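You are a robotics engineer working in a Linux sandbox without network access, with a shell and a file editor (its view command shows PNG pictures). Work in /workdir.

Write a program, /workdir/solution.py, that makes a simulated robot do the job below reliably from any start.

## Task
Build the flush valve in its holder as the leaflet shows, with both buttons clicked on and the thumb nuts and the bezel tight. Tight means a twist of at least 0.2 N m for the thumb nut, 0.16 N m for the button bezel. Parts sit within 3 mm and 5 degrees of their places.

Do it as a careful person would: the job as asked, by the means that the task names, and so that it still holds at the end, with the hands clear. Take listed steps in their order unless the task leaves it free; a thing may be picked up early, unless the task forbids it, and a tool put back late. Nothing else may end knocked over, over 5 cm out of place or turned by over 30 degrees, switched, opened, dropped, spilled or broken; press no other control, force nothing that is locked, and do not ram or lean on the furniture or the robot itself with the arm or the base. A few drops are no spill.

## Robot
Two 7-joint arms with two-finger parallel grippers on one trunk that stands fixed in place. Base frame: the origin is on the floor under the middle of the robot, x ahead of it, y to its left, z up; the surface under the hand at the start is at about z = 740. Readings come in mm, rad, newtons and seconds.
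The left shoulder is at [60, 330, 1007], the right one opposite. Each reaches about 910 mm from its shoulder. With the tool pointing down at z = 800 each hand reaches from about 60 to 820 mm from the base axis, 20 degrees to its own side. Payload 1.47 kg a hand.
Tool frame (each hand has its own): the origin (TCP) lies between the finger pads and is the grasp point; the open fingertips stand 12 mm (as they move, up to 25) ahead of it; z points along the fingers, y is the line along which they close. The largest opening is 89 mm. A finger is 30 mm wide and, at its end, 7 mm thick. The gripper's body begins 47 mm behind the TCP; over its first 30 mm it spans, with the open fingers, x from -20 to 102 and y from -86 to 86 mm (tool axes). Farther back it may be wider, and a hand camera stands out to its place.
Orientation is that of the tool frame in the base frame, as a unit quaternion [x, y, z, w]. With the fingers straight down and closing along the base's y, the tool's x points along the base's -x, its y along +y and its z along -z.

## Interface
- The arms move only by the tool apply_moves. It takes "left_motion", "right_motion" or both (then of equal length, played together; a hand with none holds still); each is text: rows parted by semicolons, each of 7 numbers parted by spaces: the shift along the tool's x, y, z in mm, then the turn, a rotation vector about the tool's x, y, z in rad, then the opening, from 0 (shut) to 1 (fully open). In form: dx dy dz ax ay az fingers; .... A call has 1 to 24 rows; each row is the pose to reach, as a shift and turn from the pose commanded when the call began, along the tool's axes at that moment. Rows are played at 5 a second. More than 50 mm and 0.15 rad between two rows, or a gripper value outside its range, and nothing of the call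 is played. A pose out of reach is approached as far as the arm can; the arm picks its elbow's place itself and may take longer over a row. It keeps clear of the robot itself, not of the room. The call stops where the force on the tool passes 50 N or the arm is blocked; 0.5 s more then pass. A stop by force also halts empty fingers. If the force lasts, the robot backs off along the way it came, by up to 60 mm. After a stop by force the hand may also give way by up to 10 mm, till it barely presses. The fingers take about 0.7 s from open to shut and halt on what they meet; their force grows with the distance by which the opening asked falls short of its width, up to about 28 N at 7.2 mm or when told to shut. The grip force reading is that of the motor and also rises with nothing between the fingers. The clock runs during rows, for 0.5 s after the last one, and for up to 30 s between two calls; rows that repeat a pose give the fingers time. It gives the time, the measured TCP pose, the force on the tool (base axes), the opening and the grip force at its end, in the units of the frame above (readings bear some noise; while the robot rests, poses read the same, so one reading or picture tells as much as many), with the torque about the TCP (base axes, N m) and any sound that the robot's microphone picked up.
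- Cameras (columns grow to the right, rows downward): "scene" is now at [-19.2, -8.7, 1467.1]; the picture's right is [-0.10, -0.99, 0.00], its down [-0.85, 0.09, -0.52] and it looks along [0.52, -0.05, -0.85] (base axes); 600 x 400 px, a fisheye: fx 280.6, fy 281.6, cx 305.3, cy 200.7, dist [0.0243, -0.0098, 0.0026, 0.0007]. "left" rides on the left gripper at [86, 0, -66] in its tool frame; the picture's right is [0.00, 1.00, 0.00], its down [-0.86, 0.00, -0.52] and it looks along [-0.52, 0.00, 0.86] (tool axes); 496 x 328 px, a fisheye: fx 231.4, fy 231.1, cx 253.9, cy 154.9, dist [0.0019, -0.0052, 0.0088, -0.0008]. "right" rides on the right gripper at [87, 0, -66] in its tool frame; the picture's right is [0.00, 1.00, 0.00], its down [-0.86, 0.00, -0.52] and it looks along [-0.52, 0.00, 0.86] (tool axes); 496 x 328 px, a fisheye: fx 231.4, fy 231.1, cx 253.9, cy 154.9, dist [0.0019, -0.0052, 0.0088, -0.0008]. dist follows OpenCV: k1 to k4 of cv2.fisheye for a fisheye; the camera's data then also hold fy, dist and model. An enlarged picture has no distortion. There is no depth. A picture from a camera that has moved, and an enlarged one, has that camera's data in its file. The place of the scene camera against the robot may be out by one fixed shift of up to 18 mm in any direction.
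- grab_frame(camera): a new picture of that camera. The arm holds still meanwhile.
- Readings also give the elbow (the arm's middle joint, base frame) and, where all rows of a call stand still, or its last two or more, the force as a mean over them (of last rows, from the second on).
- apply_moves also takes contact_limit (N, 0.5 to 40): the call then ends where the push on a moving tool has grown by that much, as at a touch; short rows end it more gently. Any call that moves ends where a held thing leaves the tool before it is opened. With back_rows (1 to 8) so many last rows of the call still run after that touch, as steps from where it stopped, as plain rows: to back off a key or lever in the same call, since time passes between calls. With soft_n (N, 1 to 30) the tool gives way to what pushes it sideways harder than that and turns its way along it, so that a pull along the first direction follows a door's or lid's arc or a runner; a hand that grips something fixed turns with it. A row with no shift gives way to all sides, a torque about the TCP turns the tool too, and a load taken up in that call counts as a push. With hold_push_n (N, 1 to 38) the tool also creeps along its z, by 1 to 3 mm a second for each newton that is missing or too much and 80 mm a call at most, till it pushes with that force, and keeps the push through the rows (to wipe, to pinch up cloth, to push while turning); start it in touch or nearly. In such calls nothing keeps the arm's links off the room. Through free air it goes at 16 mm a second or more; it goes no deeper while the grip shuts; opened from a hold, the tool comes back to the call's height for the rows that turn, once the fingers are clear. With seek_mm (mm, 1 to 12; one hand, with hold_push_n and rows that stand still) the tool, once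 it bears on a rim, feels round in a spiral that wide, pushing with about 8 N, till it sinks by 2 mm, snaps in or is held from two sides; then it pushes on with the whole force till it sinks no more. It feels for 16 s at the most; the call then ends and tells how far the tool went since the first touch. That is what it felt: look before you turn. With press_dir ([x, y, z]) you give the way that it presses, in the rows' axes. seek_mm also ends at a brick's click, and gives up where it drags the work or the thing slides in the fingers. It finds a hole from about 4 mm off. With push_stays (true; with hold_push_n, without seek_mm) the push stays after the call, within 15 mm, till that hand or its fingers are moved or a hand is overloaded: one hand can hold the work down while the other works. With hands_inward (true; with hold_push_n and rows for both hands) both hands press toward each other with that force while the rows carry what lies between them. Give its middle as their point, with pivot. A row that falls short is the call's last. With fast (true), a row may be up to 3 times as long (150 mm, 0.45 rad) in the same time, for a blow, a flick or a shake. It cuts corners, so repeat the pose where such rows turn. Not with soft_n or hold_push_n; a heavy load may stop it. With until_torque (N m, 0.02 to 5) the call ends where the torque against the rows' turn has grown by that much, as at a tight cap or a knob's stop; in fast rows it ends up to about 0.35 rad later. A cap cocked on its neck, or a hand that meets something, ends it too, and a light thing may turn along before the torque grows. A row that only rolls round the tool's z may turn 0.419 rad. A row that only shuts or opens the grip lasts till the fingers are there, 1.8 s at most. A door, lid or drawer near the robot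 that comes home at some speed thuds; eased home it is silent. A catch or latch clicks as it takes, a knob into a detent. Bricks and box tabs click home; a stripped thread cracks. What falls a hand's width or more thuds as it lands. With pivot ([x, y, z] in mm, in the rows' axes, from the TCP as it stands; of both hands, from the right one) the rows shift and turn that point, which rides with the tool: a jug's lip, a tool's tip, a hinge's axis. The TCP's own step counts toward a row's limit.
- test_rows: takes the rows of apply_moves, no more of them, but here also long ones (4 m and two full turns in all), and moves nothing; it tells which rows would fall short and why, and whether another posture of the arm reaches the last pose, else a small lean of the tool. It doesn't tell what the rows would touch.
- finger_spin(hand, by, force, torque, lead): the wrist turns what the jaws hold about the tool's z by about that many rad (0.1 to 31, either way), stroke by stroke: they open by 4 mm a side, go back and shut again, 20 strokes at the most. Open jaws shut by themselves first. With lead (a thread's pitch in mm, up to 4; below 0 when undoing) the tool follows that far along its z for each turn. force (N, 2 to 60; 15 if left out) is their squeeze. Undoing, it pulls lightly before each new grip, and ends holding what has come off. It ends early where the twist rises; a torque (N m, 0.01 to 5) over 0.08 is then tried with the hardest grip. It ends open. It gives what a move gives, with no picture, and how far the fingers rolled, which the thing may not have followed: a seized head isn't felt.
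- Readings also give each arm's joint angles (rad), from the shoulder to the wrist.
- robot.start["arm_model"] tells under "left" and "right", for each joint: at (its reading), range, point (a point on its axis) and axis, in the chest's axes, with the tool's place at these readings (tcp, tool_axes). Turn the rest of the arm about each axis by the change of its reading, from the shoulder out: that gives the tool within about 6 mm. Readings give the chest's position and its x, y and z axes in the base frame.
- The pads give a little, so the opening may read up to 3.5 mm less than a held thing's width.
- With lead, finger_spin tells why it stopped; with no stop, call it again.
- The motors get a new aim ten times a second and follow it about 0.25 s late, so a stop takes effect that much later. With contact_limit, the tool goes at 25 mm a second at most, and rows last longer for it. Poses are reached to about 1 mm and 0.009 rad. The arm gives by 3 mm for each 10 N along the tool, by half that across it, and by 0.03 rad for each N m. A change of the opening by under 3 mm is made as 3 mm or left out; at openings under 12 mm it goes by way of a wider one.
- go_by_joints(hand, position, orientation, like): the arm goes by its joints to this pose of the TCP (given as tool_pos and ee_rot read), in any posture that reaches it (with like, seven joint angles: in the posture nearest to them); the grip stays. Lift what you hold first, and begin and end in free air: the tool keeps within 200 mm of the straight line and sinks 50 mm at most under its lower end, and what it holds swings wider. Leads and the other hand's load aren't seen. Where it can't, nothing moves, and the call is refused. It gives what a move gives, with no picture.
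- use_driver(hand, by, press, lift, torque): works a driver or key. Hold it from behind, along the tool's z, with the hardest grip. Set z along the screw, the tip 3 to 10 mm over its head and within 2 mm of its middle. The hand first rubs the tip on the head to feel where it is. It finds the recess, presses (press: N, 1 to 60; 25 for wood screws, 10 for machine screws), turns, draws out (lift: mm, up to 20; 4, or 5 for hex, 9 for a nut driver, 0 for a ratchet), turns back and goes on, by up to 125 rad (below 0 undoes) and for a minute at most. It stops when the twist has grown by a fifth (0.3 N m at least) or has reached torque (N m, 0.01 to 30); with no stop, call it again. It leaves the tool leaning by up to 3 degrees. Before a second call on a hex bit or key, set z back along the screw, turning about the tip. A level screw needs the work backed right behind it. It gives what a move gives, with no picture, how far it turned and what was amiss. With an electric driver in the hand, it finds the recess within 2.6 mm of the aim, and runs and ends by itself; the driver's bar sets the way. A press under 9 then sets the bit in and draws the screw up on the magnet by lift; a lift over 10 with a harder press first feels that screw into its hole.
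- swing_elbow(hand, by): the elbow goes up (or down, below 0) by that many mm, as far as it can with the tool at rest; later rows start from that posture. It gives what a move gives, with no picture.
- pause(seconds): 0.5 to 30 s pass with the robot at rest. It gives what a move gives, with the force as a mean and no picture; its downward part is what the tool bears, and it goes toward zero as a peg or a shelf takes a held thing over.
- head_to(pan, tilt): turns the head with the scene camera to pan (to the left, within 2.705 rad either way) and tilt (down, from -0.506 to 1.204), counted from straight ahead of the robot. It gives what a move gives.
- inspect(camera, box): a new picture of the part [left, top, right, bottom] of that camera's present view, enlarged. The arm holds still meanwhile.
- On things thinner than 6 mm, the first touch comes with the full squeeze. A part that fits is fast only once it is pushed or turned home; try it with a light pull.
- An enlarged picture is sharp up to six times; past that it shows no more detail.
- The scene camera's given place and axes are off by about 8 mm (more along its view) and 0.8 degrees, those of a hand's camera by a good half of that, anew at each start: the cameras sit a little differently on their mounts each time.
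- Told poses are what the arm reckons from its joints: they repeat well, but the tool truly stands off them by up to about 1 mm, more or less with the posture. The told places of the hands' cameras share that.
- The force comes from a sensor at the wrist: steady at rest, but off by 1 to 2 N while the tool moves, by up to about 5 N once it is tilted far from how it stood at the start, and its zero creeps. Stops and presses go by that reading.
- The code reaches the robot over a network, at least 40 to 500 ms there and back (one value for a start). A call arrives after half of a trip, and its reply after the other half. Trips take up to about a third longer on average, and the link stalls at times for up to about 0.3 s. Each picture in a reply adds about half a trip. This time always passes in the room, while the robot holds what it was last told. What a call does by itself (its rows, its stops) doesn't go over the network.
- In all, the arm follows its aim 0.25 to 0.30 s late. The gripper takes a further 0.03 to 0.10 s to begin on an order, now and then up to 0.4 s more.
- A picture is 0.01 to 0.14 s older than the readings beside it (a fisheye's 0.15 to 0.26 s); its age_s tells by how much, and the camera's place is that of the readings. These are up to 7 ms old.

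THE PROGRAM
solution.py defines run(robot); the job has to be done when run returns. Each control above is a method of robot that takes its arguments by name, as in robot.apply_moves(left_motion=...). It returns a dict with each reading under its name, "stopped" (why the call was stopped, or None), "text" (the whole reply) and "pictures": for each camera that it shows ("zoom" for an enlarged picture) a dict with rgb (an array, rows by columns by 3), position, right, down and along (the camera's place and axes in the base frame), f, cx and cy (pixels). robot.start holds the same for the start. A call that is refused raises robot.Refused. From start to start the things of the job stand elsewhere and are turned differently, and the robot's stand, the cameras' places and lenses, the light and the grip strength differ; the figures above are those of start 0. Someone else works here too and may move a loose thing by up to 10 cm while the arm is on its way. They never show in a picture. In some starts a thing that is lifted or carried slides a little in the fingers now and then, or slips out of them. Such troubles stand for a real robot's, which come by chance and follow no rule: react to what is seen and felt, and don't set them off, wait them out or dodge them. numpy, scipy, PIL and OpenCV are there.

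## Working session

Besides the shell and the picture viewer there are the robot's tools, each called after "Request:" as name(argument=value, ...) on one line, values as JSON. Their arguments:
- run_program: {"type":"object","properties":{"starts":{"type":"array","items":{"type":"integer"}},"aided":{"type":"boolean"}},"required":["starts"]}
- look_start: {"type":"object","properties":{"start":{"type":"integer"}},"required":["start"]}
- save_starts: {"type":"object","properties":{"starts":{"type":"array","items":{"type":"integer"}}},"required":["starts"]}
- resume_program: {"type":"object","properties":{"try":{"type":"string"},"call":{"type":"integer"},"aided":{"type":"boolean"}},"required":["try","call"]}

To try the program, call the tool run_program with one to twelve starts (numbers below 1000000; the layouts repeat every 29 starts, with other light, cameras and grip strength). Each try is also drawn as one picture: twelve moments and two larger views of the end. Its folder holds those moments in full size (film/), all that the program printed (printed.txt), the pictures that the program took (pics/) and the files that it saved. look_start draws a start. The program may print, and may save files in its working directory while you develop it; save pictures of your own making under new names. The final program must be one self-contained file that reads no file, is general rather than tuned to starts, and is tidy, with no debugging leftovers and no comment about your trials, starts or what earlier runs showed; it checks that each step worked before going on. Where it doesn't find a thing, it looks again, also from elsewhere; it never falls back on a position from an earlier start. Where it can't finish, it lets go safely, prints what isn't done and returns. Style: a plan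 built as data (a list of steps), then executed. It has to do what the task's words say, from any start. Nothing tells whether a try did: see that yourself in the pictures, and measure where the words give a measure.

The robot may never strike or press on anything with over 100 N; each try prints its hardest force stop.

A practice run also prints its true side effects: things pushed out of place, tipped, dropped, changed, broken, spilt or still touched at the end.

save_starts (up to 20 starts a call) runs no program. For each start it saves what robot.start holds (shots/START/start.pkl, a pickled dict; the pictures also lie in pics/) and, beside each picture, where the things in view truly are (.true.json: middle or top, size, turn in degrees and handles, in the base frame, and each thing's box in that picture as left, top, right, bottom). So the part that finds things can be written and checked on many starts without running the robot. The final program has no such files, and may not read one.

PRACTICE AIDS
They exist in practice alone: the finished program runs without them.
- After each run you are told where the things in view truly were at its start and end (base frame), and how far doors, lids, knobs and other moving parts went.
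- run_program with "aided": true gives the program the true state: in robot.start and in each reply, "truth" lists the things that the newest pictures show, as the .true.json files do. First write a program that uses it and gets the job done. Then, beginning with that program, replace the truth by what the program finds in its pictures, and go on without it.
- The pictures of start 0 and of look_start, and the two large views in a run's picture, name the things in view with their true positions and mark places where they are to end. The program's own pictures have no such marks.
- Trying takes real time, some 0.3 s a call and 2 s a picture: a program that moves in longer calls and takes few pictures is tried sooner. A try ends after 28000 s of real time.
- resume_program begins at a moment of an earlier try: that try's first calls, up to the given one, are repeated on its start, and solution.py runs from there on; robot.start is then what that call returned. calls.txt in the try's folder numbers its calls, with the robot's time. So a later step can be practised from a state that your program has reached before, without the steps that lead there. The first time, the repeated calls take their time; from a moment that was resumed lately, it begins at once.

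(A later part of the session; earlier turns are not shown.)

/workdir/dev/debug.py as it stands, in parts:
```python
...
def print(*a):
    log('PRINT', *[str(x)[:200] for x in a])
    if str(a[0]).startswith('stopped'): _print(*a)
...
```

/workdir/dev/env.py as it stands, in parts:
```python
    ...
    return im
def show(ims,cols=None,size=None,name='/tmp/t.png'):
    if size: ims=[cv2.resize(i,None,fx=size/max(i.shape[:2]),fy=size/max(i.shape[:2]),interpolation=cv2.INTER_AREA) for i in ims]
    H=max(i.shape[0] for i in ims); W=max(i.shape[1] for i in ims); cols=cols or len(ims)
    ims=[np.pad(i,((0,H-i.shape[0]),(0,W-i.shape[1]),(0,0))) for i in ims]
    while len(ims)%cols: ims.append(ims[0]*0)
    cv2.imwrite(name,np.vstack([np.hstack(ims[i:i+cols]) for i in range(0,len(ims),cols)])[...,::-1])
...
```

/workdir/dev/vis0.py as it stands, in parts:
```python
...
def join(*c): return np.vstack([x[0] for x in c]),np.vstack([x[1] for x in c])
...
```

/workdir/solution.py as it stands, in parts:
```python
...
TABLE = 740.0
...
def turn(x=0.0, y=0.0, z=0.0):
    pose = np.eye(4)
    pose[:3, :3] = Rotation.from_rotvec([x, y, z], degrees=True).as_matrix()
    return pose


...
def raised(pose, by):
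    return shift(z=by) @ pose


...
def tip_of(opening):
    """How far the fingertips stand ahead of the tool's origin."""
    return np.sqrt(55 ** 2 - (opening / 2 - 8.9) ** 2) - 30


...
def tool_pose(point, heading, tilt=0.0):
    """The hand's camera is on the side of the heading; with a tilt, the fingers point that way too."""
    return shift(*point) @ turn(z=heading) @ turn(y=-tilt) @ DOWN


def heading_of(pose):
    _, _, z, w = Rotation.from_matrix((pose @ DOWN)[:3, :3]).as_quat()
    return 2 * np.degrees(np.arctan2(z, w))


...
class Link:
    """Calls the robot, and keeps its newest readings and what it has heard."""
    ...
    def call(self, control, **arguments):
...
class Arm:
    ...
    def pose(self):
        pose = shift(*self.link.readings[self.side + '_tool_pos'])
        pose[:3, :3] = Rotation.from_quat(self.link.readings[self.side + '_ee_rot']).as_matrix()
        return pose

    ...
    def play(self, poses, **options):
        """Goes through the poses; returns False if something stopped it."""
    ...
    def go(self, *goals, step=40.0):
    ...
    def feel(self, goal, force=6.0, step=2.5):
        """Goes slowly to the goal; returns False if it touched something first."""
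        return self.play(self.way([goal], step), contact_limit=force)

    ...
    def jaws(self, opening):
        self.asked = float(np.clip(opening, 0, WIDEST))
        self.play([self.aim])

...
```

Request:
run_program(starts=[20,21,22,23,24,25,26,27,28,37])

```text
start 20: the program ran to its end; ended at 1557 s after 838 calls; force stops 0; side effects: none; picture: runs/050_start20/film.png
truly, at the start (base frame, mm): valve seal middle [699.0, 467.0, 748.0], turned -10.0 degrees; overflow tube middle [833.0, 194.0, 789.0], turned 52.0 degrees; large float middle [595.0, 424.0, 753.0], turned 43.0 degrees; float collar middle [548.0, 209.0, 747.0], turned 154.0 degrees; small float middle [861.0, 423.0, 751.0], turned -139.0 degrees; float collar middle [696.0, 293.0, 747.0], turned -163.0 degrees; column spacer middle [556.0, -134.0, 790.0], turned 121.0 degrees; push rod middle [665.0, -116.0, 763.0], turned -90.0 degrees; column spacer middle [727.0, -71.0, 790.0], turned -3.0 degrees; push rod middle [665.0, -164.0, 763.0], turned -90.0 degrees; valve bridge middle [554.0, -9.0, 755.0], turned 65.0 degrees; thumb nut middle [777.0, 71.0, 747.0], turned 173.0 degrees; thumb nut middle [751.0, -266.0, 747.0], turned -90.0 degrees; small flush button middle [551.0, -255.0, 749.0], turned 42.0 degrees; large flush button middle [763.0, -153.0, 752.0], turned -61.0 degrees; button bezel middle [632.0, -290.0, 756.0], turned -123.0 degrees
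truly, at the end (base frame, mm): valve seal middle [695.0, 149.0, 790.0], turned -36.0 degrees; overflow tube middle [696.0, 149.0, 835.0], turned 51.0 degrees; large float middle [696.0, 150.0, 805.0], turned 14.0 degrees; float collar middle [696.0, 149.0, 862.0], turned 154.0 degrees; small float middle [696.0, 149.0, 844.0], turned -152.0 degrees; float collar middle [696.0, 150.0, 825.0], turned -149.0 degrees; column spacer middle [696.0, 77.0, 826.0], turned 135.0 degrees; push rod middle [695.0, 161.0, 907.0], turned -71.0 degrees; column spacer middle [694.0, 211.0, 826.0], turned 12.0 degrees; push rod middle [695.0, 137.0, 907.0], turned -124.0 degrees; valve bridge middle [695.0, 144.0, 891.0], turned -89.0 degrees; thumb nut middle [694.0, 211.0, 892.0], turned 147.0 degrees; thumb nut middle [696.0, 77.0, 892.0], turned -69.0 degrees; small flush button middle [694.0, 161.0, 919.0], turned -89.0 degrees; large flush button middle [695.0, 139.0, 919.0], turned -89.0 degrees; button bezel middle [695.0, 149.0, 912.0], turned -91.0 degrees
done: find the holder and the parts
done: make room about the holder
done: push the seal onto its seat
done: put the overflow tube on the seal
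done: put the large float on the tube
done: put the first collar on the tube
done: put the small float on the tube
done: put the second collar on the tube
done: put a spacer on its column
done: put a spacer on its column
done: put the bridge on the columns
done: put a thumb nut on its column
done: tighten the thumb nut
done: put a thumb nut on its column
done: tighten the thumb nut
done: put a push rod into the bridge
done: put a push rod into the bridge
put the large button on its rod: the large flush button does not lie as it seemed to
done: put the large button on its rod
done: click the button on
done: put the small button on its rod
done: click the button on
done: put the bezel over the buttons
done: tighten the bezel
done: let go and take the hands clear

start 21: the program ran to its end; ended at 1609 s after 838 calls; force stops 0; side effects: none; picture: runs/050_start21/film.png
truly, at the start (base frame, mm): valve seal middle [463.0, 205.0, 748.0], turned -150.0 degrees; overflow tube middle [670.0, 382.0, 789.0], turned -54.0 degrees; large float middle [412.0, 57.0, 753.0], turned 30.0 degrees; float collar middle [644.0, 200.0, 747.0], turned 177.0 degrees; small float middle [628.0, 278.0, 751.0], turned 102.0 degrees; float collar middle [679.0, 126.0, 747.0], turned -177.0 degrees; column spacer middle [411.0, -241.0, 790.0], turned -156.0 degrees; push rod middle [565.0, -216.0, 763.0], turned -90.0 degrees; column spacer middle [609.0, -327.0, 790.0], turned 173.0 degrees; push rod middle [565.0, -264.0, 763.0], turned -90.0 degrees; valve bridge middle [761.0, 16.0, 755.0], turned 152.0 degrees; thumb nut middle [525.0, -297.0, 747.0], turned -80.0 degrees; thumb nut middle [472.0, -167.0, 747.0], turned 73.0 degrees; small flush button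 middle [409.0, -154.0, 749.0], turned 171.0 degrees; large flush button middle [474.0, -67.0, 752.0], turned -58.0 degrees; button bezel middle [598.0, -118.0, 756.0], turned -15.0 degrees
truly, at the end (base frame, mm): valve seal middle [595.0, 51.0, 790.0], turned -164.0 degrees; overflow tube middle [595.0, 51.0, 835.0], turned -83.0 degrees; large float middle [595.0, 51.0, 805.0], turned -151.0 degrees; float collar middle [596.0, 51.0, 862.0], turned 161.0 degrees; small float middle [596.0, 51.0, 844.0], turned 71.0 degrees; float collar middle [596.0, 52.0, 825.0], turned 155.0 degrees; column spacer middle [593.0, 112.0, 826.0], turned -123.0 degrees; push rod middle [595.0, 63.0, 907.0], turned -60.0 degrees; column spacer middle [595.0, -21.0, 826.0], turned -176.0 degrees; push rod middle [595.0, 39.0, 907.0], turned -29.0 degrees; valve bridge middle [595.0, 46.0, 891.0], turned -89.0 degrees; thumb nut middle [596.0, -22.0, 892.0], turned -62.0 degrees; thumb nut middle [594.0, 112.0, 892.0], turned 76.0 degrees; small flush button middle [595.0, 63.0, 919.0], turned -87.0 degrees; large flush button middle [595.0, 42.0, 919.0], turned -90.0 degrees; button bezel middle [595.0, 51.0, 912.0], turned 2.0 degrees
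done: find the holder and the parts
done: make room about the holder
done: push the seal onto its seat
done: put the overflow tube on the seal
put the large float on the tube: the large float has slipped out of the fingers
done: put the large float on the tube
done: put the first collar on the tube
done: put the small float on the tube
done: put the second collar on the tube
done: put a spacer on its column
done: put a spacer on its column
done: put the bridge on the columns
put a thumb nut on its column: the thumb nut does not lie as it seemed to
done: put a thumb nut on its column
done: tighten the thumb nut
done: put a thumb nut on its column
done: tighten the thumb nut
done: put a push rod into the bridge
done: put a push rod into the bridge
done: put the large button on its rod
done: click the button on
done: put the small button on its rod
done: click the button on
done: put the bezel over the buttons
done: tighten the bezel
done: let go and take the hands clear

start 22: the program ran to its end; ended at 1619 s after 895 calls; force stops 0; side effects: none; picture: runs/050_start22/film.png
truly, at the start (base frame, mm): valve seal middle [495.0, 168.0, 748.0], turned -28.0 degrees; overflow tube middle [683.0, 203.0, 789.0], turned 5.0 degrees; large float middle [519.0, 283.0, 753.0], turned 48.0 degrees; float collar middle [706.0, 104.0, 747.0], turned 6.0 degrees; small float middle [808.0, 61.0, 751.0], turned -52.0 degrees; float collar middle [646.0, 339.0, 747.0], turned -119.0 degrees; column spacer middle [672.0, -203.0, 790.0], turned 97.0 degrees; push rod middle [615.0, -316.0, 763.0], turned -90.0 degrees; column spacer middle [724.0, -65.0, 790.0], turned -126.0 degrees; push rod middle [615.0, -364.0, 763.0], turned -90.0 degrees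; valve bridge middle [527.0, -107.0, 755.0], turned 101.0 degrees; thumb nut middle [562.0, -274.0, 747.0], turned -161.0 degrees; thumb nut middle [568.0, 11.0, 747.0], turned -90.0 degrees; small flush button middle [497.0, 89.0, 749.0], turned 144.0 degrees; large flush button middle [927.0, -300.0, 752.0], turned -48.0 degrees; button bezel middle [520.0, -388.0, 756.0], turned 15.0 degrees
truly, at the end (base frame, mm): valve seal middle [644.0, -51.0, 790.0], turned -41.0 degrees; overflow tube middle [644.0, -52.0, 835.0], turned -27.0 degrees; large float middle [644.0, -52.0, 805.0], turned 18.0 degrees; float collar middle [645.0, -52.0, 825.0], turned -10.0 degrees; small float middle [644.0, -52.0, 844.0], turned -44.0 degrees; float collar middle [645.0, -53.0, 862.0], turned -179.0 degrees; column spacer middle [645.0, -123.0, 826.0], turned 115.0 degrees; push rod middle [644.0, -40.0, 907.0], turned -61.0 degrees; column spacer middle [644.0, 11.0, 826.0], turned -99.0 degrees; push rod middle [645.0, -64.0, 907.0], turned -16.0 degrees; valve bridge middle [644.0, -57.0, 891.0], turned -89.0 degrees; thumb nut middle [646.0, -123.0, 892.0], turned -157.0 degrees; thumb nut middle [644.0, 11.0, 892.0], turned -116.0 degrees; small flush button middle [644.0, -39.0, 919.0], turned -90.0 degrees; large flush button middle [645.0, -61.0, 919.0], turned -91.0 degrees; button bezel middle [644.0, -52.0, 912.0], turned 48.0 degrees
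done: find the holder and the parts
done: make room about the holder
done: push the seal onto its seat
done: put the overflow tube on the seal
done: put the large float on the tube
done: put the first collar on the tube
done: put the small float on the tube
put the second collar on the tube: the float collar is not on its seat
done: put the second collar on the tube
done: put a spacer on its column
done: put a spacer on its column
done: put the bridge on the columns
done: put a thumb nut on its column
done: tighten the thumb nut
done: put a thumb nut on its column
done: tighten the thumb nut
done: put a push rod into the bridge
done: put a push rod into the bridge
done: put the large button on its rod
done: click the button on
done: put the small button on its rod
done: click the button on
done: put the bezel over the buttons
done: tighten the bezel
done: let go and take the hands clear

start 23: the program ran to its end; ended at 1697 s after 854 calls; force stops 0; side effects: none; picture: runs/050_start23/film.png
truly, at the start (base frame, mm): valve seal middle [475.0, 330.0, 748.0], turned -108.0 degrees; overflow tube middle [695.0, 46.0, 789.0], turned -159.0 degrees; large float middle [551.0, 411.0, 753.0], turned -84.0 degrees; float collar middle [673.0, 173.0, 747.0], turned -146.0 degrees; small float middle [694.0, 275.0, 751.0], turned 67.0 degrees; float collar middle [627.0, 267.0, 747.0], turned 92.0 degrees; column spacer middle [416.0, -262.0, 790.0], turned -60.0 degrees; push rod middle [565.0, -216.0, 763.0], turned -90.0 degrees; column spacer middle [529.0, -80.0, 790.0], turned 71.0 degrees; push rod middle [565.0, -264.0, 763.0], turned -90.0 degrees; valve bridge middle [456.0, 38.0, 755.0], turned 63.0 degrees; thumb nut middle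 [439.0, -85.0, 747.0], turned 83.0 degrees; thumb nut middle [773.0, -198.0, 747.0], turned -89.0 degrees; small flush button middle [733.0, -264.0, 749.0], turned -134.0 degrees; large flush button middle [669.0, -120.0, 752.0], turned 140.0 degrees; button bezel middle [489.0, -343.0, 756.0], turned -175.0 degrees
truly, at the end (base frame, mm): valve seal middle [594.0, 50.0, 790.0], turned -156.0 degrees; overflow tube middle [595.0, 51.0, 835.0], turned -160.0 degrees; large float middle [594.0, 51.0, 805.0], turned -129.0 degrees; float collar middle [595.0, 52.0, 826.0], turned 169.0 degrees; small float middle [595.0, 51.0, 844.0], turned 37.0 degrees; float collar middle [594.0, 51.0, 863.0], turned 77.0 degrees; column spacer middle [596.0, -22.0, 826.0], turned -44.0 degrees; push rod middle [595.0, 63.0, 907.0], turned -59.0 degrees; column spacer middle [593.0, 113.0, 826.0], turned 91.0 degrees; push rod middle [595.0, 39.0, 907.0], turned -29.0 degrees; valve bridge middle [595.0, 46.0, 891.0], turned -89.0 degrees; thumb nut middle [594.0, 112.0, 892.0], turned 88.0 degrees; thumb nut middle [596.0, -22.0, 892.0], turned -85.0 degrees; small flush button middle [594.0, 63.0, 919.0], turned -89.0 degrees; large flush button middle [595.0, 41.0, 919.0], turned -89.0 degrees; button bezel middle [595.0, 51.0, 912.0], turned -143.0 degrees
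done: find the holder and the parts
done: make room about the holder
push the seal onto its seat: the valve seal does not lie as it seemed to
done: push the seal onto its seat
done: put the overflow tube on the seal
done: put the large float on the tube
done: put the first collar on the tube
done: put the small float on the tube
put the second collar on the tube: the float collar has slipped out of the fingers
put the second collar on the tube: the float collar has slipped out of the fingers
done: put the second collar on the tube
done: put a spacer on its column
done: put a spacer on its column
done: put the bridge on the columns
done: put a thumb nut on its column
done: tighten the thumb nut
done: put a thumb nut on its column
done: tighten the thumb nut
done: put a push rod into the bridge
done: put a push rod into the bridge
done: put the large button on its rod
done: click the button on
done: put the small button on its rod
done: click the button on
done: put the bezel over the buttons
done: tighten the bezel
done: let go and take the hands clear

start 24: the program ran to its end; ended at 1409 s after 711 calls; force stops 0; side effects: none; picture: runs/050_start24/film.png
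truly, at the start (base frame, mm): valve seal middle [665.0, 74.0, 748.0], turned -10.0 degrees; overflow tube middle [558.0, 482.0, 789.0], turned -72.0 degrees; large float middle [599.0, 302.0, 753.0], turned -4.0 degrees; float collar middle [703.0, 461.0, 747.0], turned 169.0 degrees; small float middle [507.0, 267.0, 751.0], turned 180.0 degrees; float collar middle [418.0, 394.0, 747.0], turned 126.0 degrees; column spacer middle [408.0, -10.0, 790.0], turned -142.0 degrees; push rod middle [515.0, -166.0, 763.0], turned -90.0 degrees; column spacer middle [597.0, -167.0, 790.0], turned -78.0 degrees; push rod middle [515.0, -214.0, 763.0], turned -90.0 degrees; valve bridge middle [426.0, 155.0, 755.0], turned -91.0 degrees; thumb nut middle [362.0, 217.0, 747.0], turned -147.0 degrees; thumb nut middle [730.0, 67.0, 747.0], turned -117.0 degrees; small flush button middle [395.0, -64.0, 749.0], turned 110.0 degrees; large flush button middle [414.0, -246.0, 752.0], turned 8.0 degrees; button bezel middle [727.0, -30.0, 756.0], turned 117.0 degrees
truly, at the end (base frame, mm): valve seal middle [544.0, 100.0, 790.0], turned -11.0 degrees; overflow tube middle [545.0, 101.0, 835.0], turned -114.0 degrees; large float middle [545.0, 101.0, 805.0], turned -32.0 degrees; float collar middle [545.0, 101.0, 863.0], turned 91.0 degrees; small float middle [545.0, 101.0, 844.0], turned 166.0 degrees; float collar middle [545.0, 102.0, 826.0], turned 98.0 degrees; column spacer middle [544.0, 162.0, 826.0], turned -109.0 degrees; push rod middle [545.0, 113.0, 907.0], turned -61.0 degrees; column spacer middle [546.0, 29.0, 826.0], turned -62.0 degrees; push rod middle [545.0, 89.0, 907.0], turned -46.0 degrees; valve bridge middle [545.0, 96.0, 891.0], turned -90.0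 degrees; thumb nut middle [544.0, 162.0, 892.0], turned -174.0 degrees; thumb nut middle [546.0, 28.0, 892.0], turned -144.0 degrees; small flush button middle [545.0, 113.0, 919.0], turned -88.0 degrees; large flush button middle [545.0, 91.0, 919.0], turned -90.0 degrees; button bezel middle [545.0, 101.0, 912.0], turned 103.0 degrees
done: find the holder and the parts
done: make room about the holder
done: push the seal onto its seat
done: put the overflow tube on the seal
done: put the large float on the tube
done: put the first collar on the tube
done: put the small float on the tube
done: put the second collar on the tube
done: put a spacer on its column
done: put a spacer on its column
done: put the bridge on the columns
done: put a thumb nut on its column
done: tighten the thumb nut
done: put a thumb nut on its column
done: tighten the thumb nut
done: put a push rod into the bridge
done: put a push rod into the bridge
done: put the large button on its rod
done: click the button on
done: put the small button on its rod
done: click the button on
done: put the bezel over the buttons
done: tighten the bezel
done: let go and take the hands clear

start 25: the program ran to its end; ended at 1685 s after 845 calls; force stops 0; side effects: none; picture: runs/050_start25/film.png
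truly, at the start (base frame, mm): valve seal middle [521.0, 394.0, 748.0], turned -139.0 degrees; overflow tube middle [552.0, 290.0, 789.0], turned 147.0 degrees; large float middle [755.0, 290.0, 753.0], turned -123.0 degrees; float collar middle [759.0, 459.0, 747.0], turned -137.0 degrees; small float middle [814.0, 7.0, 751.0], turned 130.0 degrees; float collar middle [667.0, 253.0, 747.0], turned -27.0 degrees; column spacer middle [815.0, -190.0, 790.0], turned -72.0 degrees; column spacer middle [515.0, -102.0, 790.0], turned -35.0 degrees; valve bridge middle [499.0, 125.0, 755.0], turned -123.0 degrees; thumb nut middle [660.0, -314.0, 747.0], turned -131.0 degrees; thumb nut middle [620.0, -34.0, 747.0], turned 159.0 degrees; small flush button middle [684.0, -34.0, 749.0], turned -64.0 degrees; large flush button middle [577.0, -89.0, 752.0], turned 104.0 degrees; button bezel middle [752.0, -326.0, 756.0], turned -14.0 degrees; valve base middle [645.0, 95.0, 822.0], turned -90.0 degrees
truly, at the end (base frame, mm): valve seal middle [644.0, 100.0, 790.0], turned -166.0 degrees; overflow tube middle [645.0, 99.0, 835.0], turned 134.0 degrees; large float middle [645.0, 99.0, 805.0], turned -136.0 degrees; small float middle [646.0, 100.0, 844.0], turned 161.0 degrees; float collar middle [646.0, 100.0, 825.0], turned -54.0 degrees; column spacer middle [646.0, 27.0, 826.0], turned -55.0 degrees; column spacer middle [644.0, 161.0, 826.0], turned -7.0 degrees; valve bridge middle [644.0, 94.0, 891.0], turned -89.0 degrees; thumb nut middle [646.0, 27.0, 892.0], turned -113.0 degrees; thumb nut middle [644.0, 161.0, 892.0], turned -78.0 degrees; small flush button middle [644.0, 111.0, 919.0], turned -89.0 degrees; large flush button middle [644.0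, 90.0, 919.0], turned -90.0 degrees; button bezel middle [644.0, 99.0, 912.0], turned 17.0 degrees
done: find the holder and the parts
done: make room about the holder
done: push the seal onto its seat
done: put the overflow tube on the seal
done: put the large float on the tube
done: put the first collar on the tube
done: put the small float on the tube
done: put the second collar on the tube
done: put a spacer on its column
done: put a spacer on its column
done: put the bridge on the columns
done: put a thumb nut on its column
done: tighten the thumb nut
done: put a thumb nut on its column
done: tighten the thumb nut
done: put a push rod into the bridge
done: put a push rod into the bridge
done: put the large button on its rod
done: click the button on
done: put the small button on its rod
done: click the button on
done: put the bezel over the buttons
done: tighten the bezel
done: let go and take the hands clear

start 26: the program ran to its end; ended at 1456 s after 777 calls; force stops 0; side effects: none; picture: runs/050_start26/film.png
truly, at the start (base frame, mm): valve seal middle [414.0, -49.0, 748.0], turned 1.0 degrees; overflow tube middle [673.0, 337.0, 789.0], turned 48.0 degrees; large float middle [476.0, 351.0, 753.0], turned -118.0 degrees; float collar middle [389.0, 130.0, 747.0], turned -24.0 degrees; small float middle [695.0, 245.0, 751.0], turned 143.0 degrees; float collar middle [522.0, 271.0, 747.0], turned 26.0 degrees; column spacer middle [586.0, -402.0, 790.0], turned 58.0 degrees; push rod middle [515.0, -216.0, 763.0], turned -90.0 degrees; column spacer middle [369.0, -186.0, 790.0], turned -53.0 degrees; push rod middle [515.0, -264.0, 763.0], turned -90.0 degrees; valve bridge middle [651.0, 58.0, 755.0], turned 108.0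 degrees; thumb nut middle [472.0, 38.0, 747.0], turned 150.0 degrees; thumb nut middle [419.0, 40.0, 747.0], turned -3.0 degrees; small flush button middle [439.0, -196.0, 749.0], turned 0.0 degrees; large flush button middle [378.0, -252.0, 752.0], turned 75.0 degrees; button bezel middle [577.0, -129.0, 756.0], turned 66.0 degrees
truly, at the end (base frame, mm): valve seal middle [544.0, 49.0, 790.0], turned 20.0 degrees; overflow tube middle [544.0, 50.0, 835.0], turned 20.0 degrees; large float middle [544.0, 50.0, 805.0], turned -144.0 degrees; float collar middle [544.0, 51.0, 825.0], turned -20.0 degrees; small float middle [544.0, 50.0, 844.0], turned 52.0 degrees; float collar middle [544.0, 51.0, 862.0], turned -9.0 degrees; column spacer middle [545.0, -23.0, 826.0], turned 107.0 degrees; push rod middle [545.0, 61.0, 907.0], turned -59.0 degrees; column spacer middle [545.0, 111.0, 826.0], turned -31.0 degrees; push rod middle [545.0, 37.0, 907.0], turned -30.0 degrees; valve bridge middle [545.0, 44.0, 891.0], turned -90.0 degrees; thumb nut middle [546.0, -23.0, 892.0], turned 123.0 degrees; thumb nut middle [544.0, 111.0, 892.0], turned -29.0 degrees; small flush button middle [545.0, 62.0, 919.0], turned -89.0 degrees; large flush button middle [545.0, 40.0, 919.0], turned -90.0 degrees; button bezel middle [545.0, 49.0, 912.0], turned 84.0 degrees
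done: find the holder and the parts
done: make room about the holder
push the seal onto its seat: the valve seal does not lie as it seemed to
done: push the seal onto its seat
done: put the overflow tube on the seal
done: put the large float on the tube
done: put the first collar on the tube
done: put the small float on the tube
done: put the second collar on the tube
done: put a spacer on its column
done: put a spacer on its column
done: put the bridge on the columns
done: put a thumb nut on its column
done: tighten the thumb nut
done: put a thumb nut on its column
done: tighten the thumb nut
done: put a push rod into the bridge
done: put a push rod into the bridge
done: put the large button on its rod
done: click the button on
done: put the small button on its rod
done: click the button on
done: put the bezel over the buttons
done: tighten the bezel
done: let go and take the hands clear

start 27: the program ran to its end; ended at 2326 s after 1210 calls; force stops 0; side effects: none; picture: runs/050_start27/film.png
truly, at the start (base frame, mm): valve seal middle [584.0, 503.0, 748.0], turned -63.0 degrees; overflow tube middle [738.0, 154.0, 789.0], turned -77.0 degrees; large float middle [426.0, 191.0, 753.0], turned -125.0 degrees; float collar middle [511.0, 209.0, 747.0], turned 153.0 degrees; small float middle [611.0, 317.0, 751.0], turned -7.0 degrees; float collar middle [465.0, 414.0, 747.0], turned 168.0 degrees; column spacer middle [435.0, -71.0, 790.0], turned 75.0 degrees; push rod middle [565.0, -166.0, 763.0], turned -90.0 degrees; column spacer middle [442.0, -169.0, 790.0], turned -38.0 degrees; push rod middle [565.0, -214.0, 763.0], turned -90.0 degrees; valve bridge middle [493.0, 47.0, 755.0], turned 105.0 degrees; thumb nut middle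 [588.0, -38.0, 747.0], turned 138.0 degrees; thumb nut middle [608.0, -383.0, 747.0], turned -105.0 degrees; small flush button middle [651.0, -113.0, 749.0], turned -55.0 degrees; large flush button middle [468.0, -297.0, 752.0], turned 102.0 degrees; button bezel middle [750.0, -17.0, 756.0], turned 112.0 degrees
truly, at the end (base frame, mm): valve seal middle [594.0, 100.0, 790.0], turned -109.0 degrees; overflow tube middle [595.0, 99.0, 835.0], turned -61.0 degrees; large float middle [595.0, 100.0, 805.0], turned -139.0 degrees; float collar middle [595.0, 99.0, 825.0], turned 124.0 degrees; small float middle [595.0, 99.0, 844.0], turned -54.0 degrees; float collar middle [596.0, 99.0, 862.0], turned 137.0 degrees; column spacer middle [594.0, 161.0, 826.0], turned 105.0 degrees; push rod middle [594.0, 111.0, 907.0], turned -64.0 degrees; column spacer middle [596.0, 28.0, 826.0], turned -20.0 degrees; push rod middle [595.0, 87.0, 907.0], turned -90.0 degrees; valve bridge middle [594.0, 94.0, 891.0], turned -89.0 degrees; thumb nut middle [594.0, 161.0, 892.0], turned 153.0 degrees; thumb nut middle [596.0, 27.0, 892.0], turned -81.0 degrees; small flush button middle [594.0, 111.0, 919.0], turned -90.0 degrees; large flush button middle [594.0, 89.0, 919.0], turned -90.0 degrees; button bezel middle [594.0, 99.0, 912.0], turned 113.0 degrees
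done: find the holder and the parts
done: make room about the holder
done: push the seal onto its seat
done: put the overflow tube on the seal
done: put the large float on the tube
done: put the first collar on the tube
put the small float on the tube: the small float has slipped out of the fingers
done: put the small float on the tube
done: put the second collar on the tube
done: put a spacer on its column
done: put a spacer on its column
done: put the bridge on the columns
done: put a thumb nut on its column
done: tighten the thumb nut
done: put a thumb nut on its column
done: tighten the thumb nut
done: put a push rod into the bridge
done: put a push rod into the bridge
put the large button on its rod: the large flush button has slipped out of the fingers
done: put the large button on its rod
done: click the button on
put the small button on its rod: the small flush button has slipped out of the fingers
put the small button on its rod: the small flush button has slipped out of the fingers
done: put the small button on its rod
done: click the button on
done: put the bezel over the buttons
done: tighten the bezel
done: let go and take the hands clear

start 28: the program ran to its end; ended at 1773 s after 834 calls; force stops 0; side effects: none; picture: runs/050_start28/film.png
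truly, at the start (base frame, mm): valve seal middle [479.0, 197.0, 748.0], turned 50.0 degrees; overflow tube middle [647.0, 346.0, 789.0], turned -126.0 degrees; large float middle [439.0, 424.0, 753.0], turned -158.0 degrees; float collar middle [444.0, 296.0, 747.0], turned 49.0 degrees; small float middle [746.0, 212.0, 751.0], turned 25.0 degrees; float collar middle [520.0, 366.0, 747.0], turned -71.0 degrees; column spacer middle [673.0, 142.0, 790.0], turned -67.0 degrees; push rod middle [565.0, -166.0, 763.0], turned -90.0 degrees; column spacer middle [714.0, -50.0, 790.0], turned -158.0 degrees; push rod middle [565.0, -214.0, 763.0], turned -90.0 degrees; valve bridge middle [460.0, 26.0, 755.0], turned -80.0 degrees; thumb nut middle [668.0, -210.0, 747.0], turned 21.0 degrees; thumb nut middle [530.0, -354.0, 747.0], turned 82.0 degrees; small flush button middle [686.0, -286.0, 749.0], turned 35.0 degrees; large flush button middle [733.0, -116.0, 752.0], turned -75.0 degrees; button bezel middle [434.0, -200.0, 756.0], turned 77.0 degrees
truly, at the end (base frame, mm): valve seal middle [594.0, 99.0, 790.0], turned 34.0 degrees; overflow tube middle [595.0, 98.0, 835.0], turned -148.0 degrees; large float middle [595.0, 98.0, 805.0], turned 162.0 degrees; float collar middle [594.0, 98.0, 825.0], turned 37.0 degrees; small float middle [595.0, 98.0, 844.0], turned 12.0 degrees; float collar middle [594.0, 98.0, 862.0], turned -106.0 degrees; column spacer middle [594.0, 161.0, 826.0], turned -67.0 degrees; push rod middle [594.0, 111.0, 907.0], turned -74.0 degrees; column spacer middle [595.0, 27.0, 826.0], turned -140.0 degrees; push rod middle [595.0, 87.0, 907.0], turned -88.0 degrees; valve bridge middle [595.0, 94.0, 891.0], turned -89.0 degrees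; thumb nut middle [594.0, 161.0, 892.0], turned 40.0 degrees; thumb nut middle [596.0, 27.0, 892.0], turned 100.0 degrees; small flush button middle [594.0, 111.0, 919.0], turned -88.0 degrees; large flush button middle [595.0, 90.0, 919.0], turned -91.0 degrees; button bezel middle [595.0, 99.0, 912.0], turned 108.0 degrees
done: find the holder and the parts
done: make room about the holder
done: push the seal onto its seat
put the overflow tube on the seal: the overflow tube has slipped out of the fingers
done: put the overflow tube on the seal
done: put the large float on the tube
done: put the first collar on the tube
done: put the small float on the tube
done: put the second collar on the tube
done: put a spacer on its column
done: put a spacer on its column
done: put the bridge on the columns
done: put a thumb nut on its column
done: tighten the thumb nut
done: put a thumb nut on its column
done: tighten the thumb nut
done: put a push rod into the bridge
done: put a push rod into the bridge
done: put the large button on its rod
done: click the button on
done: put the small button on its rod
done: click the button on
done: put the bezel over the buttons
done: tighten the bezel
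done: let go and take the hands clear

start 37: the program ran to its end; ended at 1302 s after 741 calls; force stops 0; side effects: none; picture: runs/050_start37/film.png
truly, at the start (base frame, mm): valve seal middle [429.0, 224.0, 748.0], turned -100.0 degrees; overflow tube middle [593.0, 276.0, 789.0], turned 100.0 degrees; large float middle [484.0, 325.0, 753.0], turned 16.0 degrees; float collar middle [641.0, 375.0, 747.0], turned 167.0 degrees; small float middle [450.0, 408.0, 751.0], turned 22.0 degrees; float collar middle [512.0, 222.0, 747.0], turned 50.0 degrees; column spacer middle [472.0, -82.0, 790.0], turned 149.0 degrees; push rod middle [565.0, -116.0, 763.0], turned -90.0 degrees; column spacer middle [650.0, 27.0, 790.0], turned 81.0 degrees; push rod middle [565.0, -164.0, 763.0], turned -90.0 degrees; valve bridge middle [457.0, 88.0, 755.0], turned -18.0 degrees; thumb nut middle [411.0, -184.0, 747.0], turned -136.0 degrees; thumb nut middle [420.0, -49.0, 747.0], turned -24.0 degrees; small flush button middle [742.0, 51.0, 749.0], turned -45.0 degrees; large flush button middle [614.0, -46.0, 752.0], turned -157.0 degrees; button bezel middle [763.0, -36.0, 756.0], turned -131.0 degrees
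truly, at the end (base frame, mm): valve seal middle [594.0, 150.0, 790.0], turned -113.0 degrees; overflow tube middle [595.0, 150.0, 835.0], turned 99.0 degrees; large float middle [595.0, 150.0, 805.0], turned 4.0 degrees; float collar middle [596.0, 150.0, 863.0], turned 154.0 degrees; small float middle [595.0, 150.0, 844.0], turned -5.0 degrees; float collar middle [596.0, 151.0, 826.0], turned 8.0 degrees; column spacer middle [596.0, 78.0, 826.0], turned 166.0 degrees; push rod middle [595.0, 162.0, 907.0], turned -59.0 degrees; column spacer middle [594.0, 211.0, 826.0], turned 96.0 degrees; push rod middle [595.0, 138.0, 907.0], turned -105.0 degrees; valve bridge middle [595.0, 145.0, 891.0], turned -89.0 degrees; thumb nut middle [596.0, 78.0, 892.0], turned -118.0 degrees; thumb nut middle [594.0, 212.0, 892.0], turned -20.0 degrees; small flush button middle [595.0, 162.0, 919.0], turned -89.0 degrees; large flush button middle [595.0, 140.0, 919.0], turned -90.0 degrees; button bezel middle [595.0, 150.0, 912.0], turned -114.0 degrees
done: find the holder and the parts
done: make room about the holder
done: push the seal onto its seat
done: put the overflow tube on the seal
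done: put the large float on the tube
done: put the first collar on the tube
done: put the small float on the tube
done: put the second collar on the tube
done: put a spacer on its column
done: put a spacer on its column
done: put the bridge on the columns
done: put a thumb nut on its column
done: tighten the thumb nut
done: put a thumb nut on its column
done: tighten the thumb nut
done: put a push rod into the bridge
done: put a push rod into the bridge
done: put the large button on its rod
done: click the button on
done: put the small button on its rod
done: click the button on
done: put the bezel over the buttons
done: tighten the bezel
done: let go and take the hands clear
```

View /workdir/runs/050_start25/film.png

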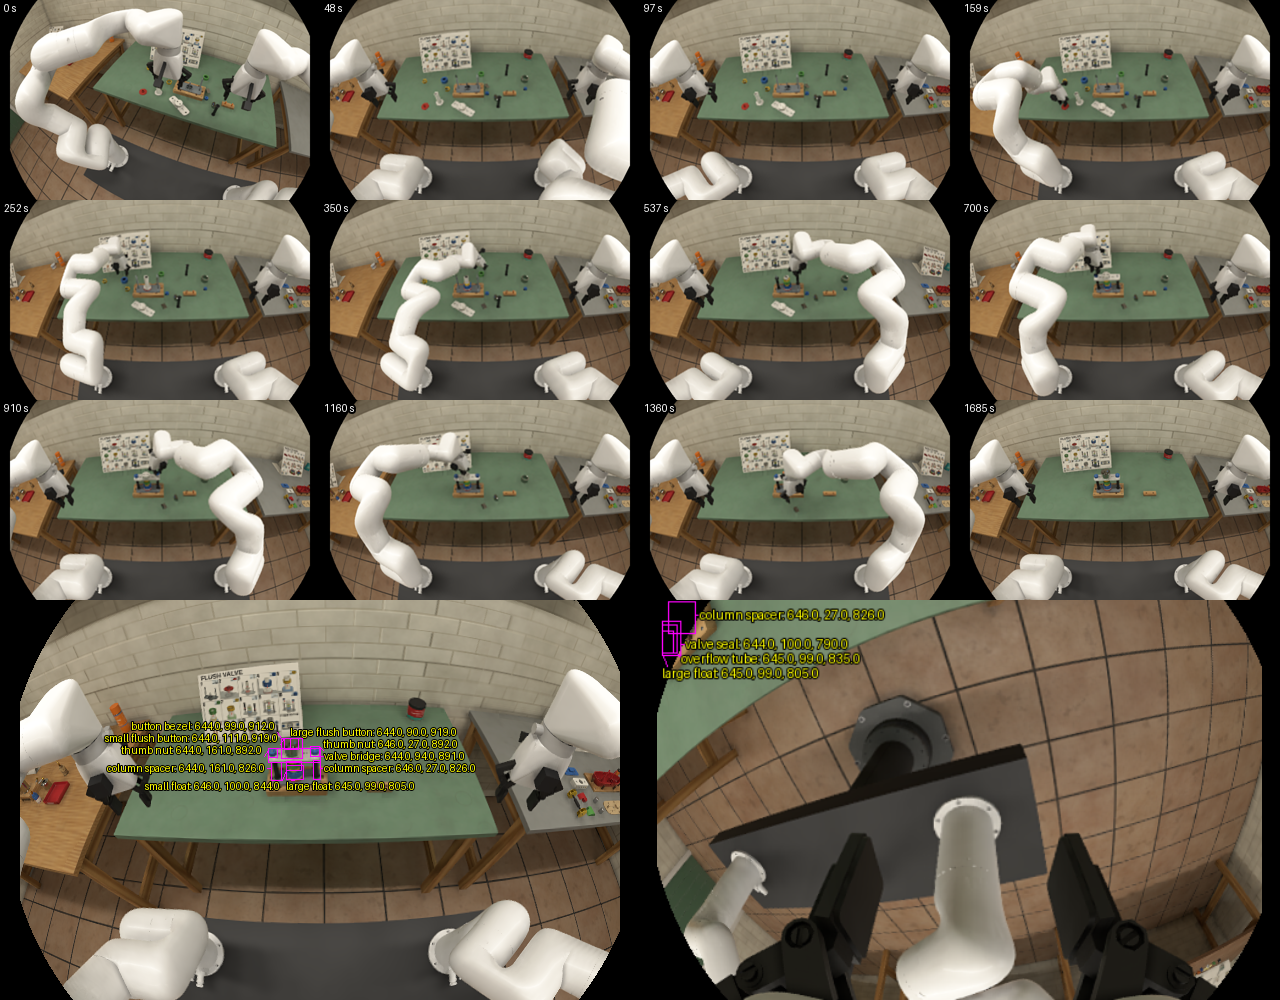

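```bash
cd /workdir && cp -r dev/src /tmp/src_050 && cp solution.py /tmp/solution_050.py && ls runs/050_start25 runs/050_start25/film && ls runs/050_start25/pics | wc -l && tail -3 runs/050_start25/calls.txt; df -h /workdir | tail -1
```

```text
runs/050_start25:
calls.txt
film
film.png
pics
printed.txt
solution.py

runs/050_start25/film:
00_0s.png
01_48s.png
02_97s.png
03_159s.png
04_252s.png
05_350s.png
06_537s.png
07_700s.png
08_910s.png
09_1160s.png
10_1360s.png
11_1685s.png
296
843 1681.0 s pause
844 1681.2 s inspect
845 1685.2 s apply_moves
/dev/vda        252G   11G   71G  13% /
```

```bash
cd /workdir && cat > dev/last.py <<'EOF'
import sys,glob,cv2,numpy as np
ims=[]
def tile(f,label):
    im=cv2.imread(f); h,w=im.shape[:2]; s=330/max(h,w); im=cv2.resize(im,None,fx=s,fy=s,interpolation=cv2.INTER_AREA)
    t=np.zeros((330,330,3),np.uint8); t[:im.shape[0],:im.shape[1]]=im[:330,:330]; cv2.putText(t,label,(4,18),0,0.6,(0,255,255),2); return t
def zooms(d): return sorted(glob.glob(d+'pics/*_zoom.png'),key=lambda f:int(f.split('/')[-1].split('_')[0]))
for d in sorted(glob.glob(f'/workdir/runs/{sys.argv[1]}_*/')):
    ims.append(tile(zooms(d)[-1],d.split('/')[-2]))
for a in sys.argv[2:]:
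    r,k=a.split(':'); ims.append(tile(zooms(f'/workdir/runs/{r}/')[int(k)],a))
while len(ims)%4: ims.append(0*ims[0])
cv2.imwrite('/tmp/t.png',np.vstack([np.hstack(ims[i:i+4]) for i in range(0,len(ims),4)]))
EOF
ls runs/050_start25/pics/*_zoom.png | wc -l; ls runs/050_start25/pics | tail -4; grep -c inspect runs/050_start25/calls.txt; grep inspect runs/050_start25/calls.txt | awk '{printf "%d:%d ", NR-1, $2}'; python dev/last.py 050
```

```text
145
894_zoom.json
894_zoom.png
907_zoom.json
907_zoom.png
145
0:18 1:18 2:19 3:19 4:19 5:20 6:30 7:36 8:41 9:60 10:66 11:71 12:105 13:107 14:117 15:122 16:135 17:154 18:159 19:163 20:175 21:179 22:200 23:206 24:210 25:215 26:226 27:230 28:243 29:249 30:254 31:258 32:269 33:273 34:290 35:296 36:302 37:307 38:318 39:322 40:342 41:347 42:353 43:359 44:370 45:373 46:387 47:393 48:399 49:404 50:416 51:420 52:438 53:444 54:450 55:455 56:466 57:469 58:491 59:501 60:505 61:510 62:520 63:524 64:545 65:555 66:561 67:567 68:579 69:582 70:593 71:604 72:618 73:622 74:638 75:658 76:663 77:668 78:680 79:684 80:692 81:697 82:879 83:889 84:894 85:898 86:909 87:912 88:920 89:931 90:1115 91:1119 92:1126 93:1132 94:1144 95:1148 96:1165 97:1174 98:1180 99:1185 100:1196 101:1200 102:1209 103:1227 104:1230 105:1235 106:1240 107:1256 108:1259 109:1268 110:1272 111:1295 112:1308 113:1310 114:1319 115:1323 116:1338 117:1362 118:1364 119:1371 120:1377 121:1388 122:1404 123:1406 124:1411 125:1416 126:1429 127:1449 128:1451 129:1456 130:1461 131:1471 132:1475 133:1483 134:1488 135:1511 136:1521 137:1522 138:1527 139:1532 140:1544 141:1548 142:1558 143:1570 144:1681 
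```

View /tmp/t.png

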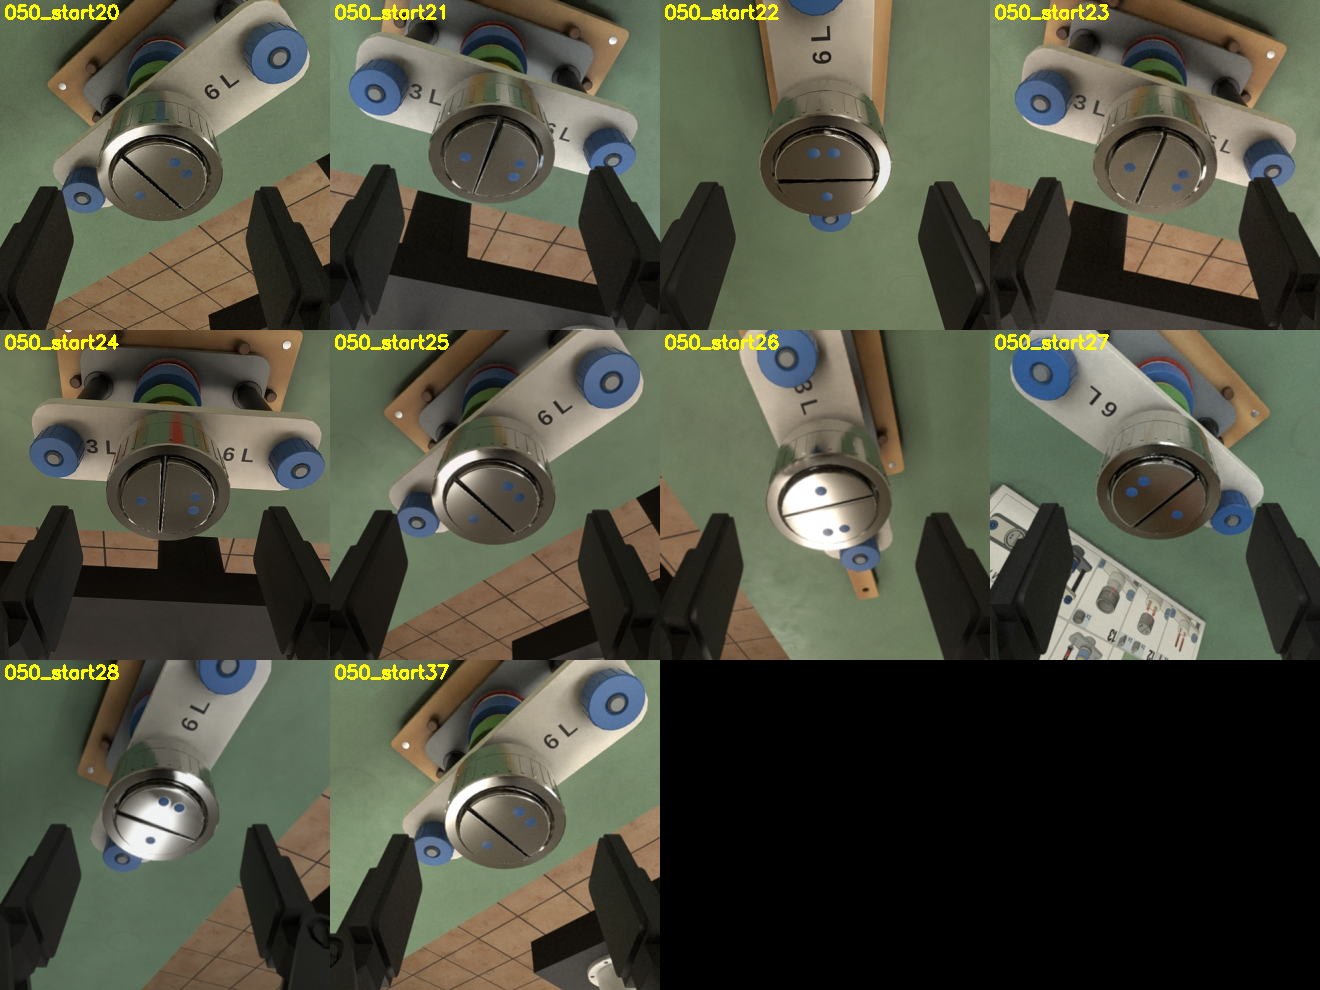

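```bash
cd /workdir && grep inspect runs/050_start22/calls.txt | awk '{printf "%d:%d ", NR-1, $2}' | cut -c200-620; python dev/last.py none 050_start25:58 050_start25:71 050_start25:74 050_start25:109 050_start22:50 050_start22:51 050_start22:52 050_start22:53 050_start22:54 050_start22:55 050_start22:56 050_start22:57
```

```text
2:255 33:258 34:275 35:281 36:287 37:291 38:301 39:304 40:318 41:323 42:330 43:334 44:345 45:347 46:365 47:371 48:375 49:379 50:389 51:393 52:422 53:436 54:441 55:459 56:463 57:469 58:475 59:476 60:476 61:476 62:476 63:476 64:482 65:486 66:490 67:495 68:506 69:509 70:540 71:551 72:556 73:561 74:570 75:573 76:593 77:597 78:603 79:607 80:618 81:622 82:642 83:647 84:652 85:657 86:671 87:674 88:683 89:697 90:707 91:711 92
```

View /tmp/t.png

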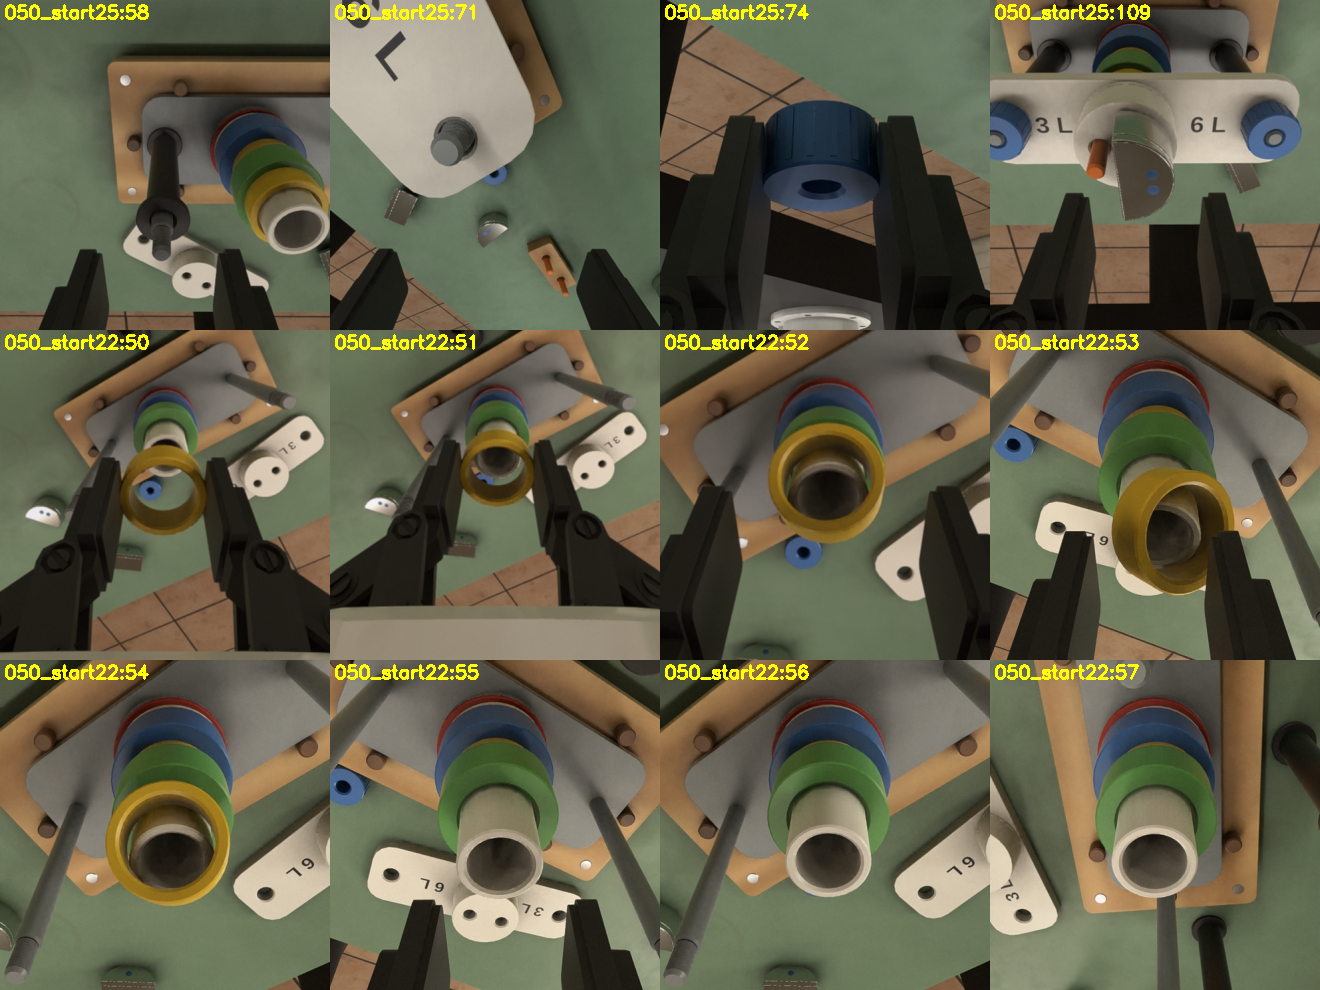

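```bash
cd /workdir && tail -2 runs/050_start24/calls.txt && cat > dev/x_torque.py <<'EOF'


def run(robot):
    link = Link(robot)
    link.readings.setdefault('pictures', {})
    for side in ('left', 'right'):
        link.readings['pictures'][side] = robot.grab_frame(camera=side)['pictures'][side]
    link.readings['arm_model'] = {'left': None, 'right': None}
    arm = Arm(link, 'left')
    def yaw(name, p):
        t = [t for t in robot.grab_frame(camera='left')['truth'] + robot.grab_frame(camera='scene')['truth'] if t['name'] == name]
        t = min(t, key=lambda t: norm(np.array(t['centre'][:2]) - p))
        return [v for k, v in t.items() if 'turn' in k or 'yaw' in k], t['centre']
    for name, p, z, w in (('thumb nut', (544.2, 162), 145 + 4, 25.4), ('thumb nut', (545.8, 28.3), 145 + 4, 25.4), ('button bezel', (545, 101), 155 + 17, 56.5)):
        tool = tool_pose((*p, TABLE + z + tip_of(w)), -90)
        arm.asked = w + 10
        arm.go(raised(arm.pose, 1050 - arm.pose[2, 3]), raised(tool, 1050 - tool[2, 3]), raised(tool, 50))
        print(name, 'before', yaw(name, p), arm.feel(tool))
        arm.jaws(0)
        zero = link.call('pause', seconds=0.5)['left_ft_torque'][2]
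        for sense, limit in ((1, 0.22), (-1, 0.45)):
            out = []
            for k in range(14):
                arm.play([arm.aim @ turn(z=0.6 * sense)] * 2)
                tq = link.call('pause', seconds=0.5)['left_ft_torque'][2] - zero
                out.append((round(heading_of(arm.pose), 1), round(tq, 3)))
                if sense * tq > limit: break
            print(' sense', sense, ' '.join('%.1f:%.2f' % o for o in out), yaw(name, p))
        arm.jaws(w + 10)
        arm.go(raised(arm.pose, 60))
EOF
cat /tmp/solution_050.py dev/x_torque.py > solution.py
```

```text
710 1405.1 s inspect
711 1408.9 s apply_moves
```

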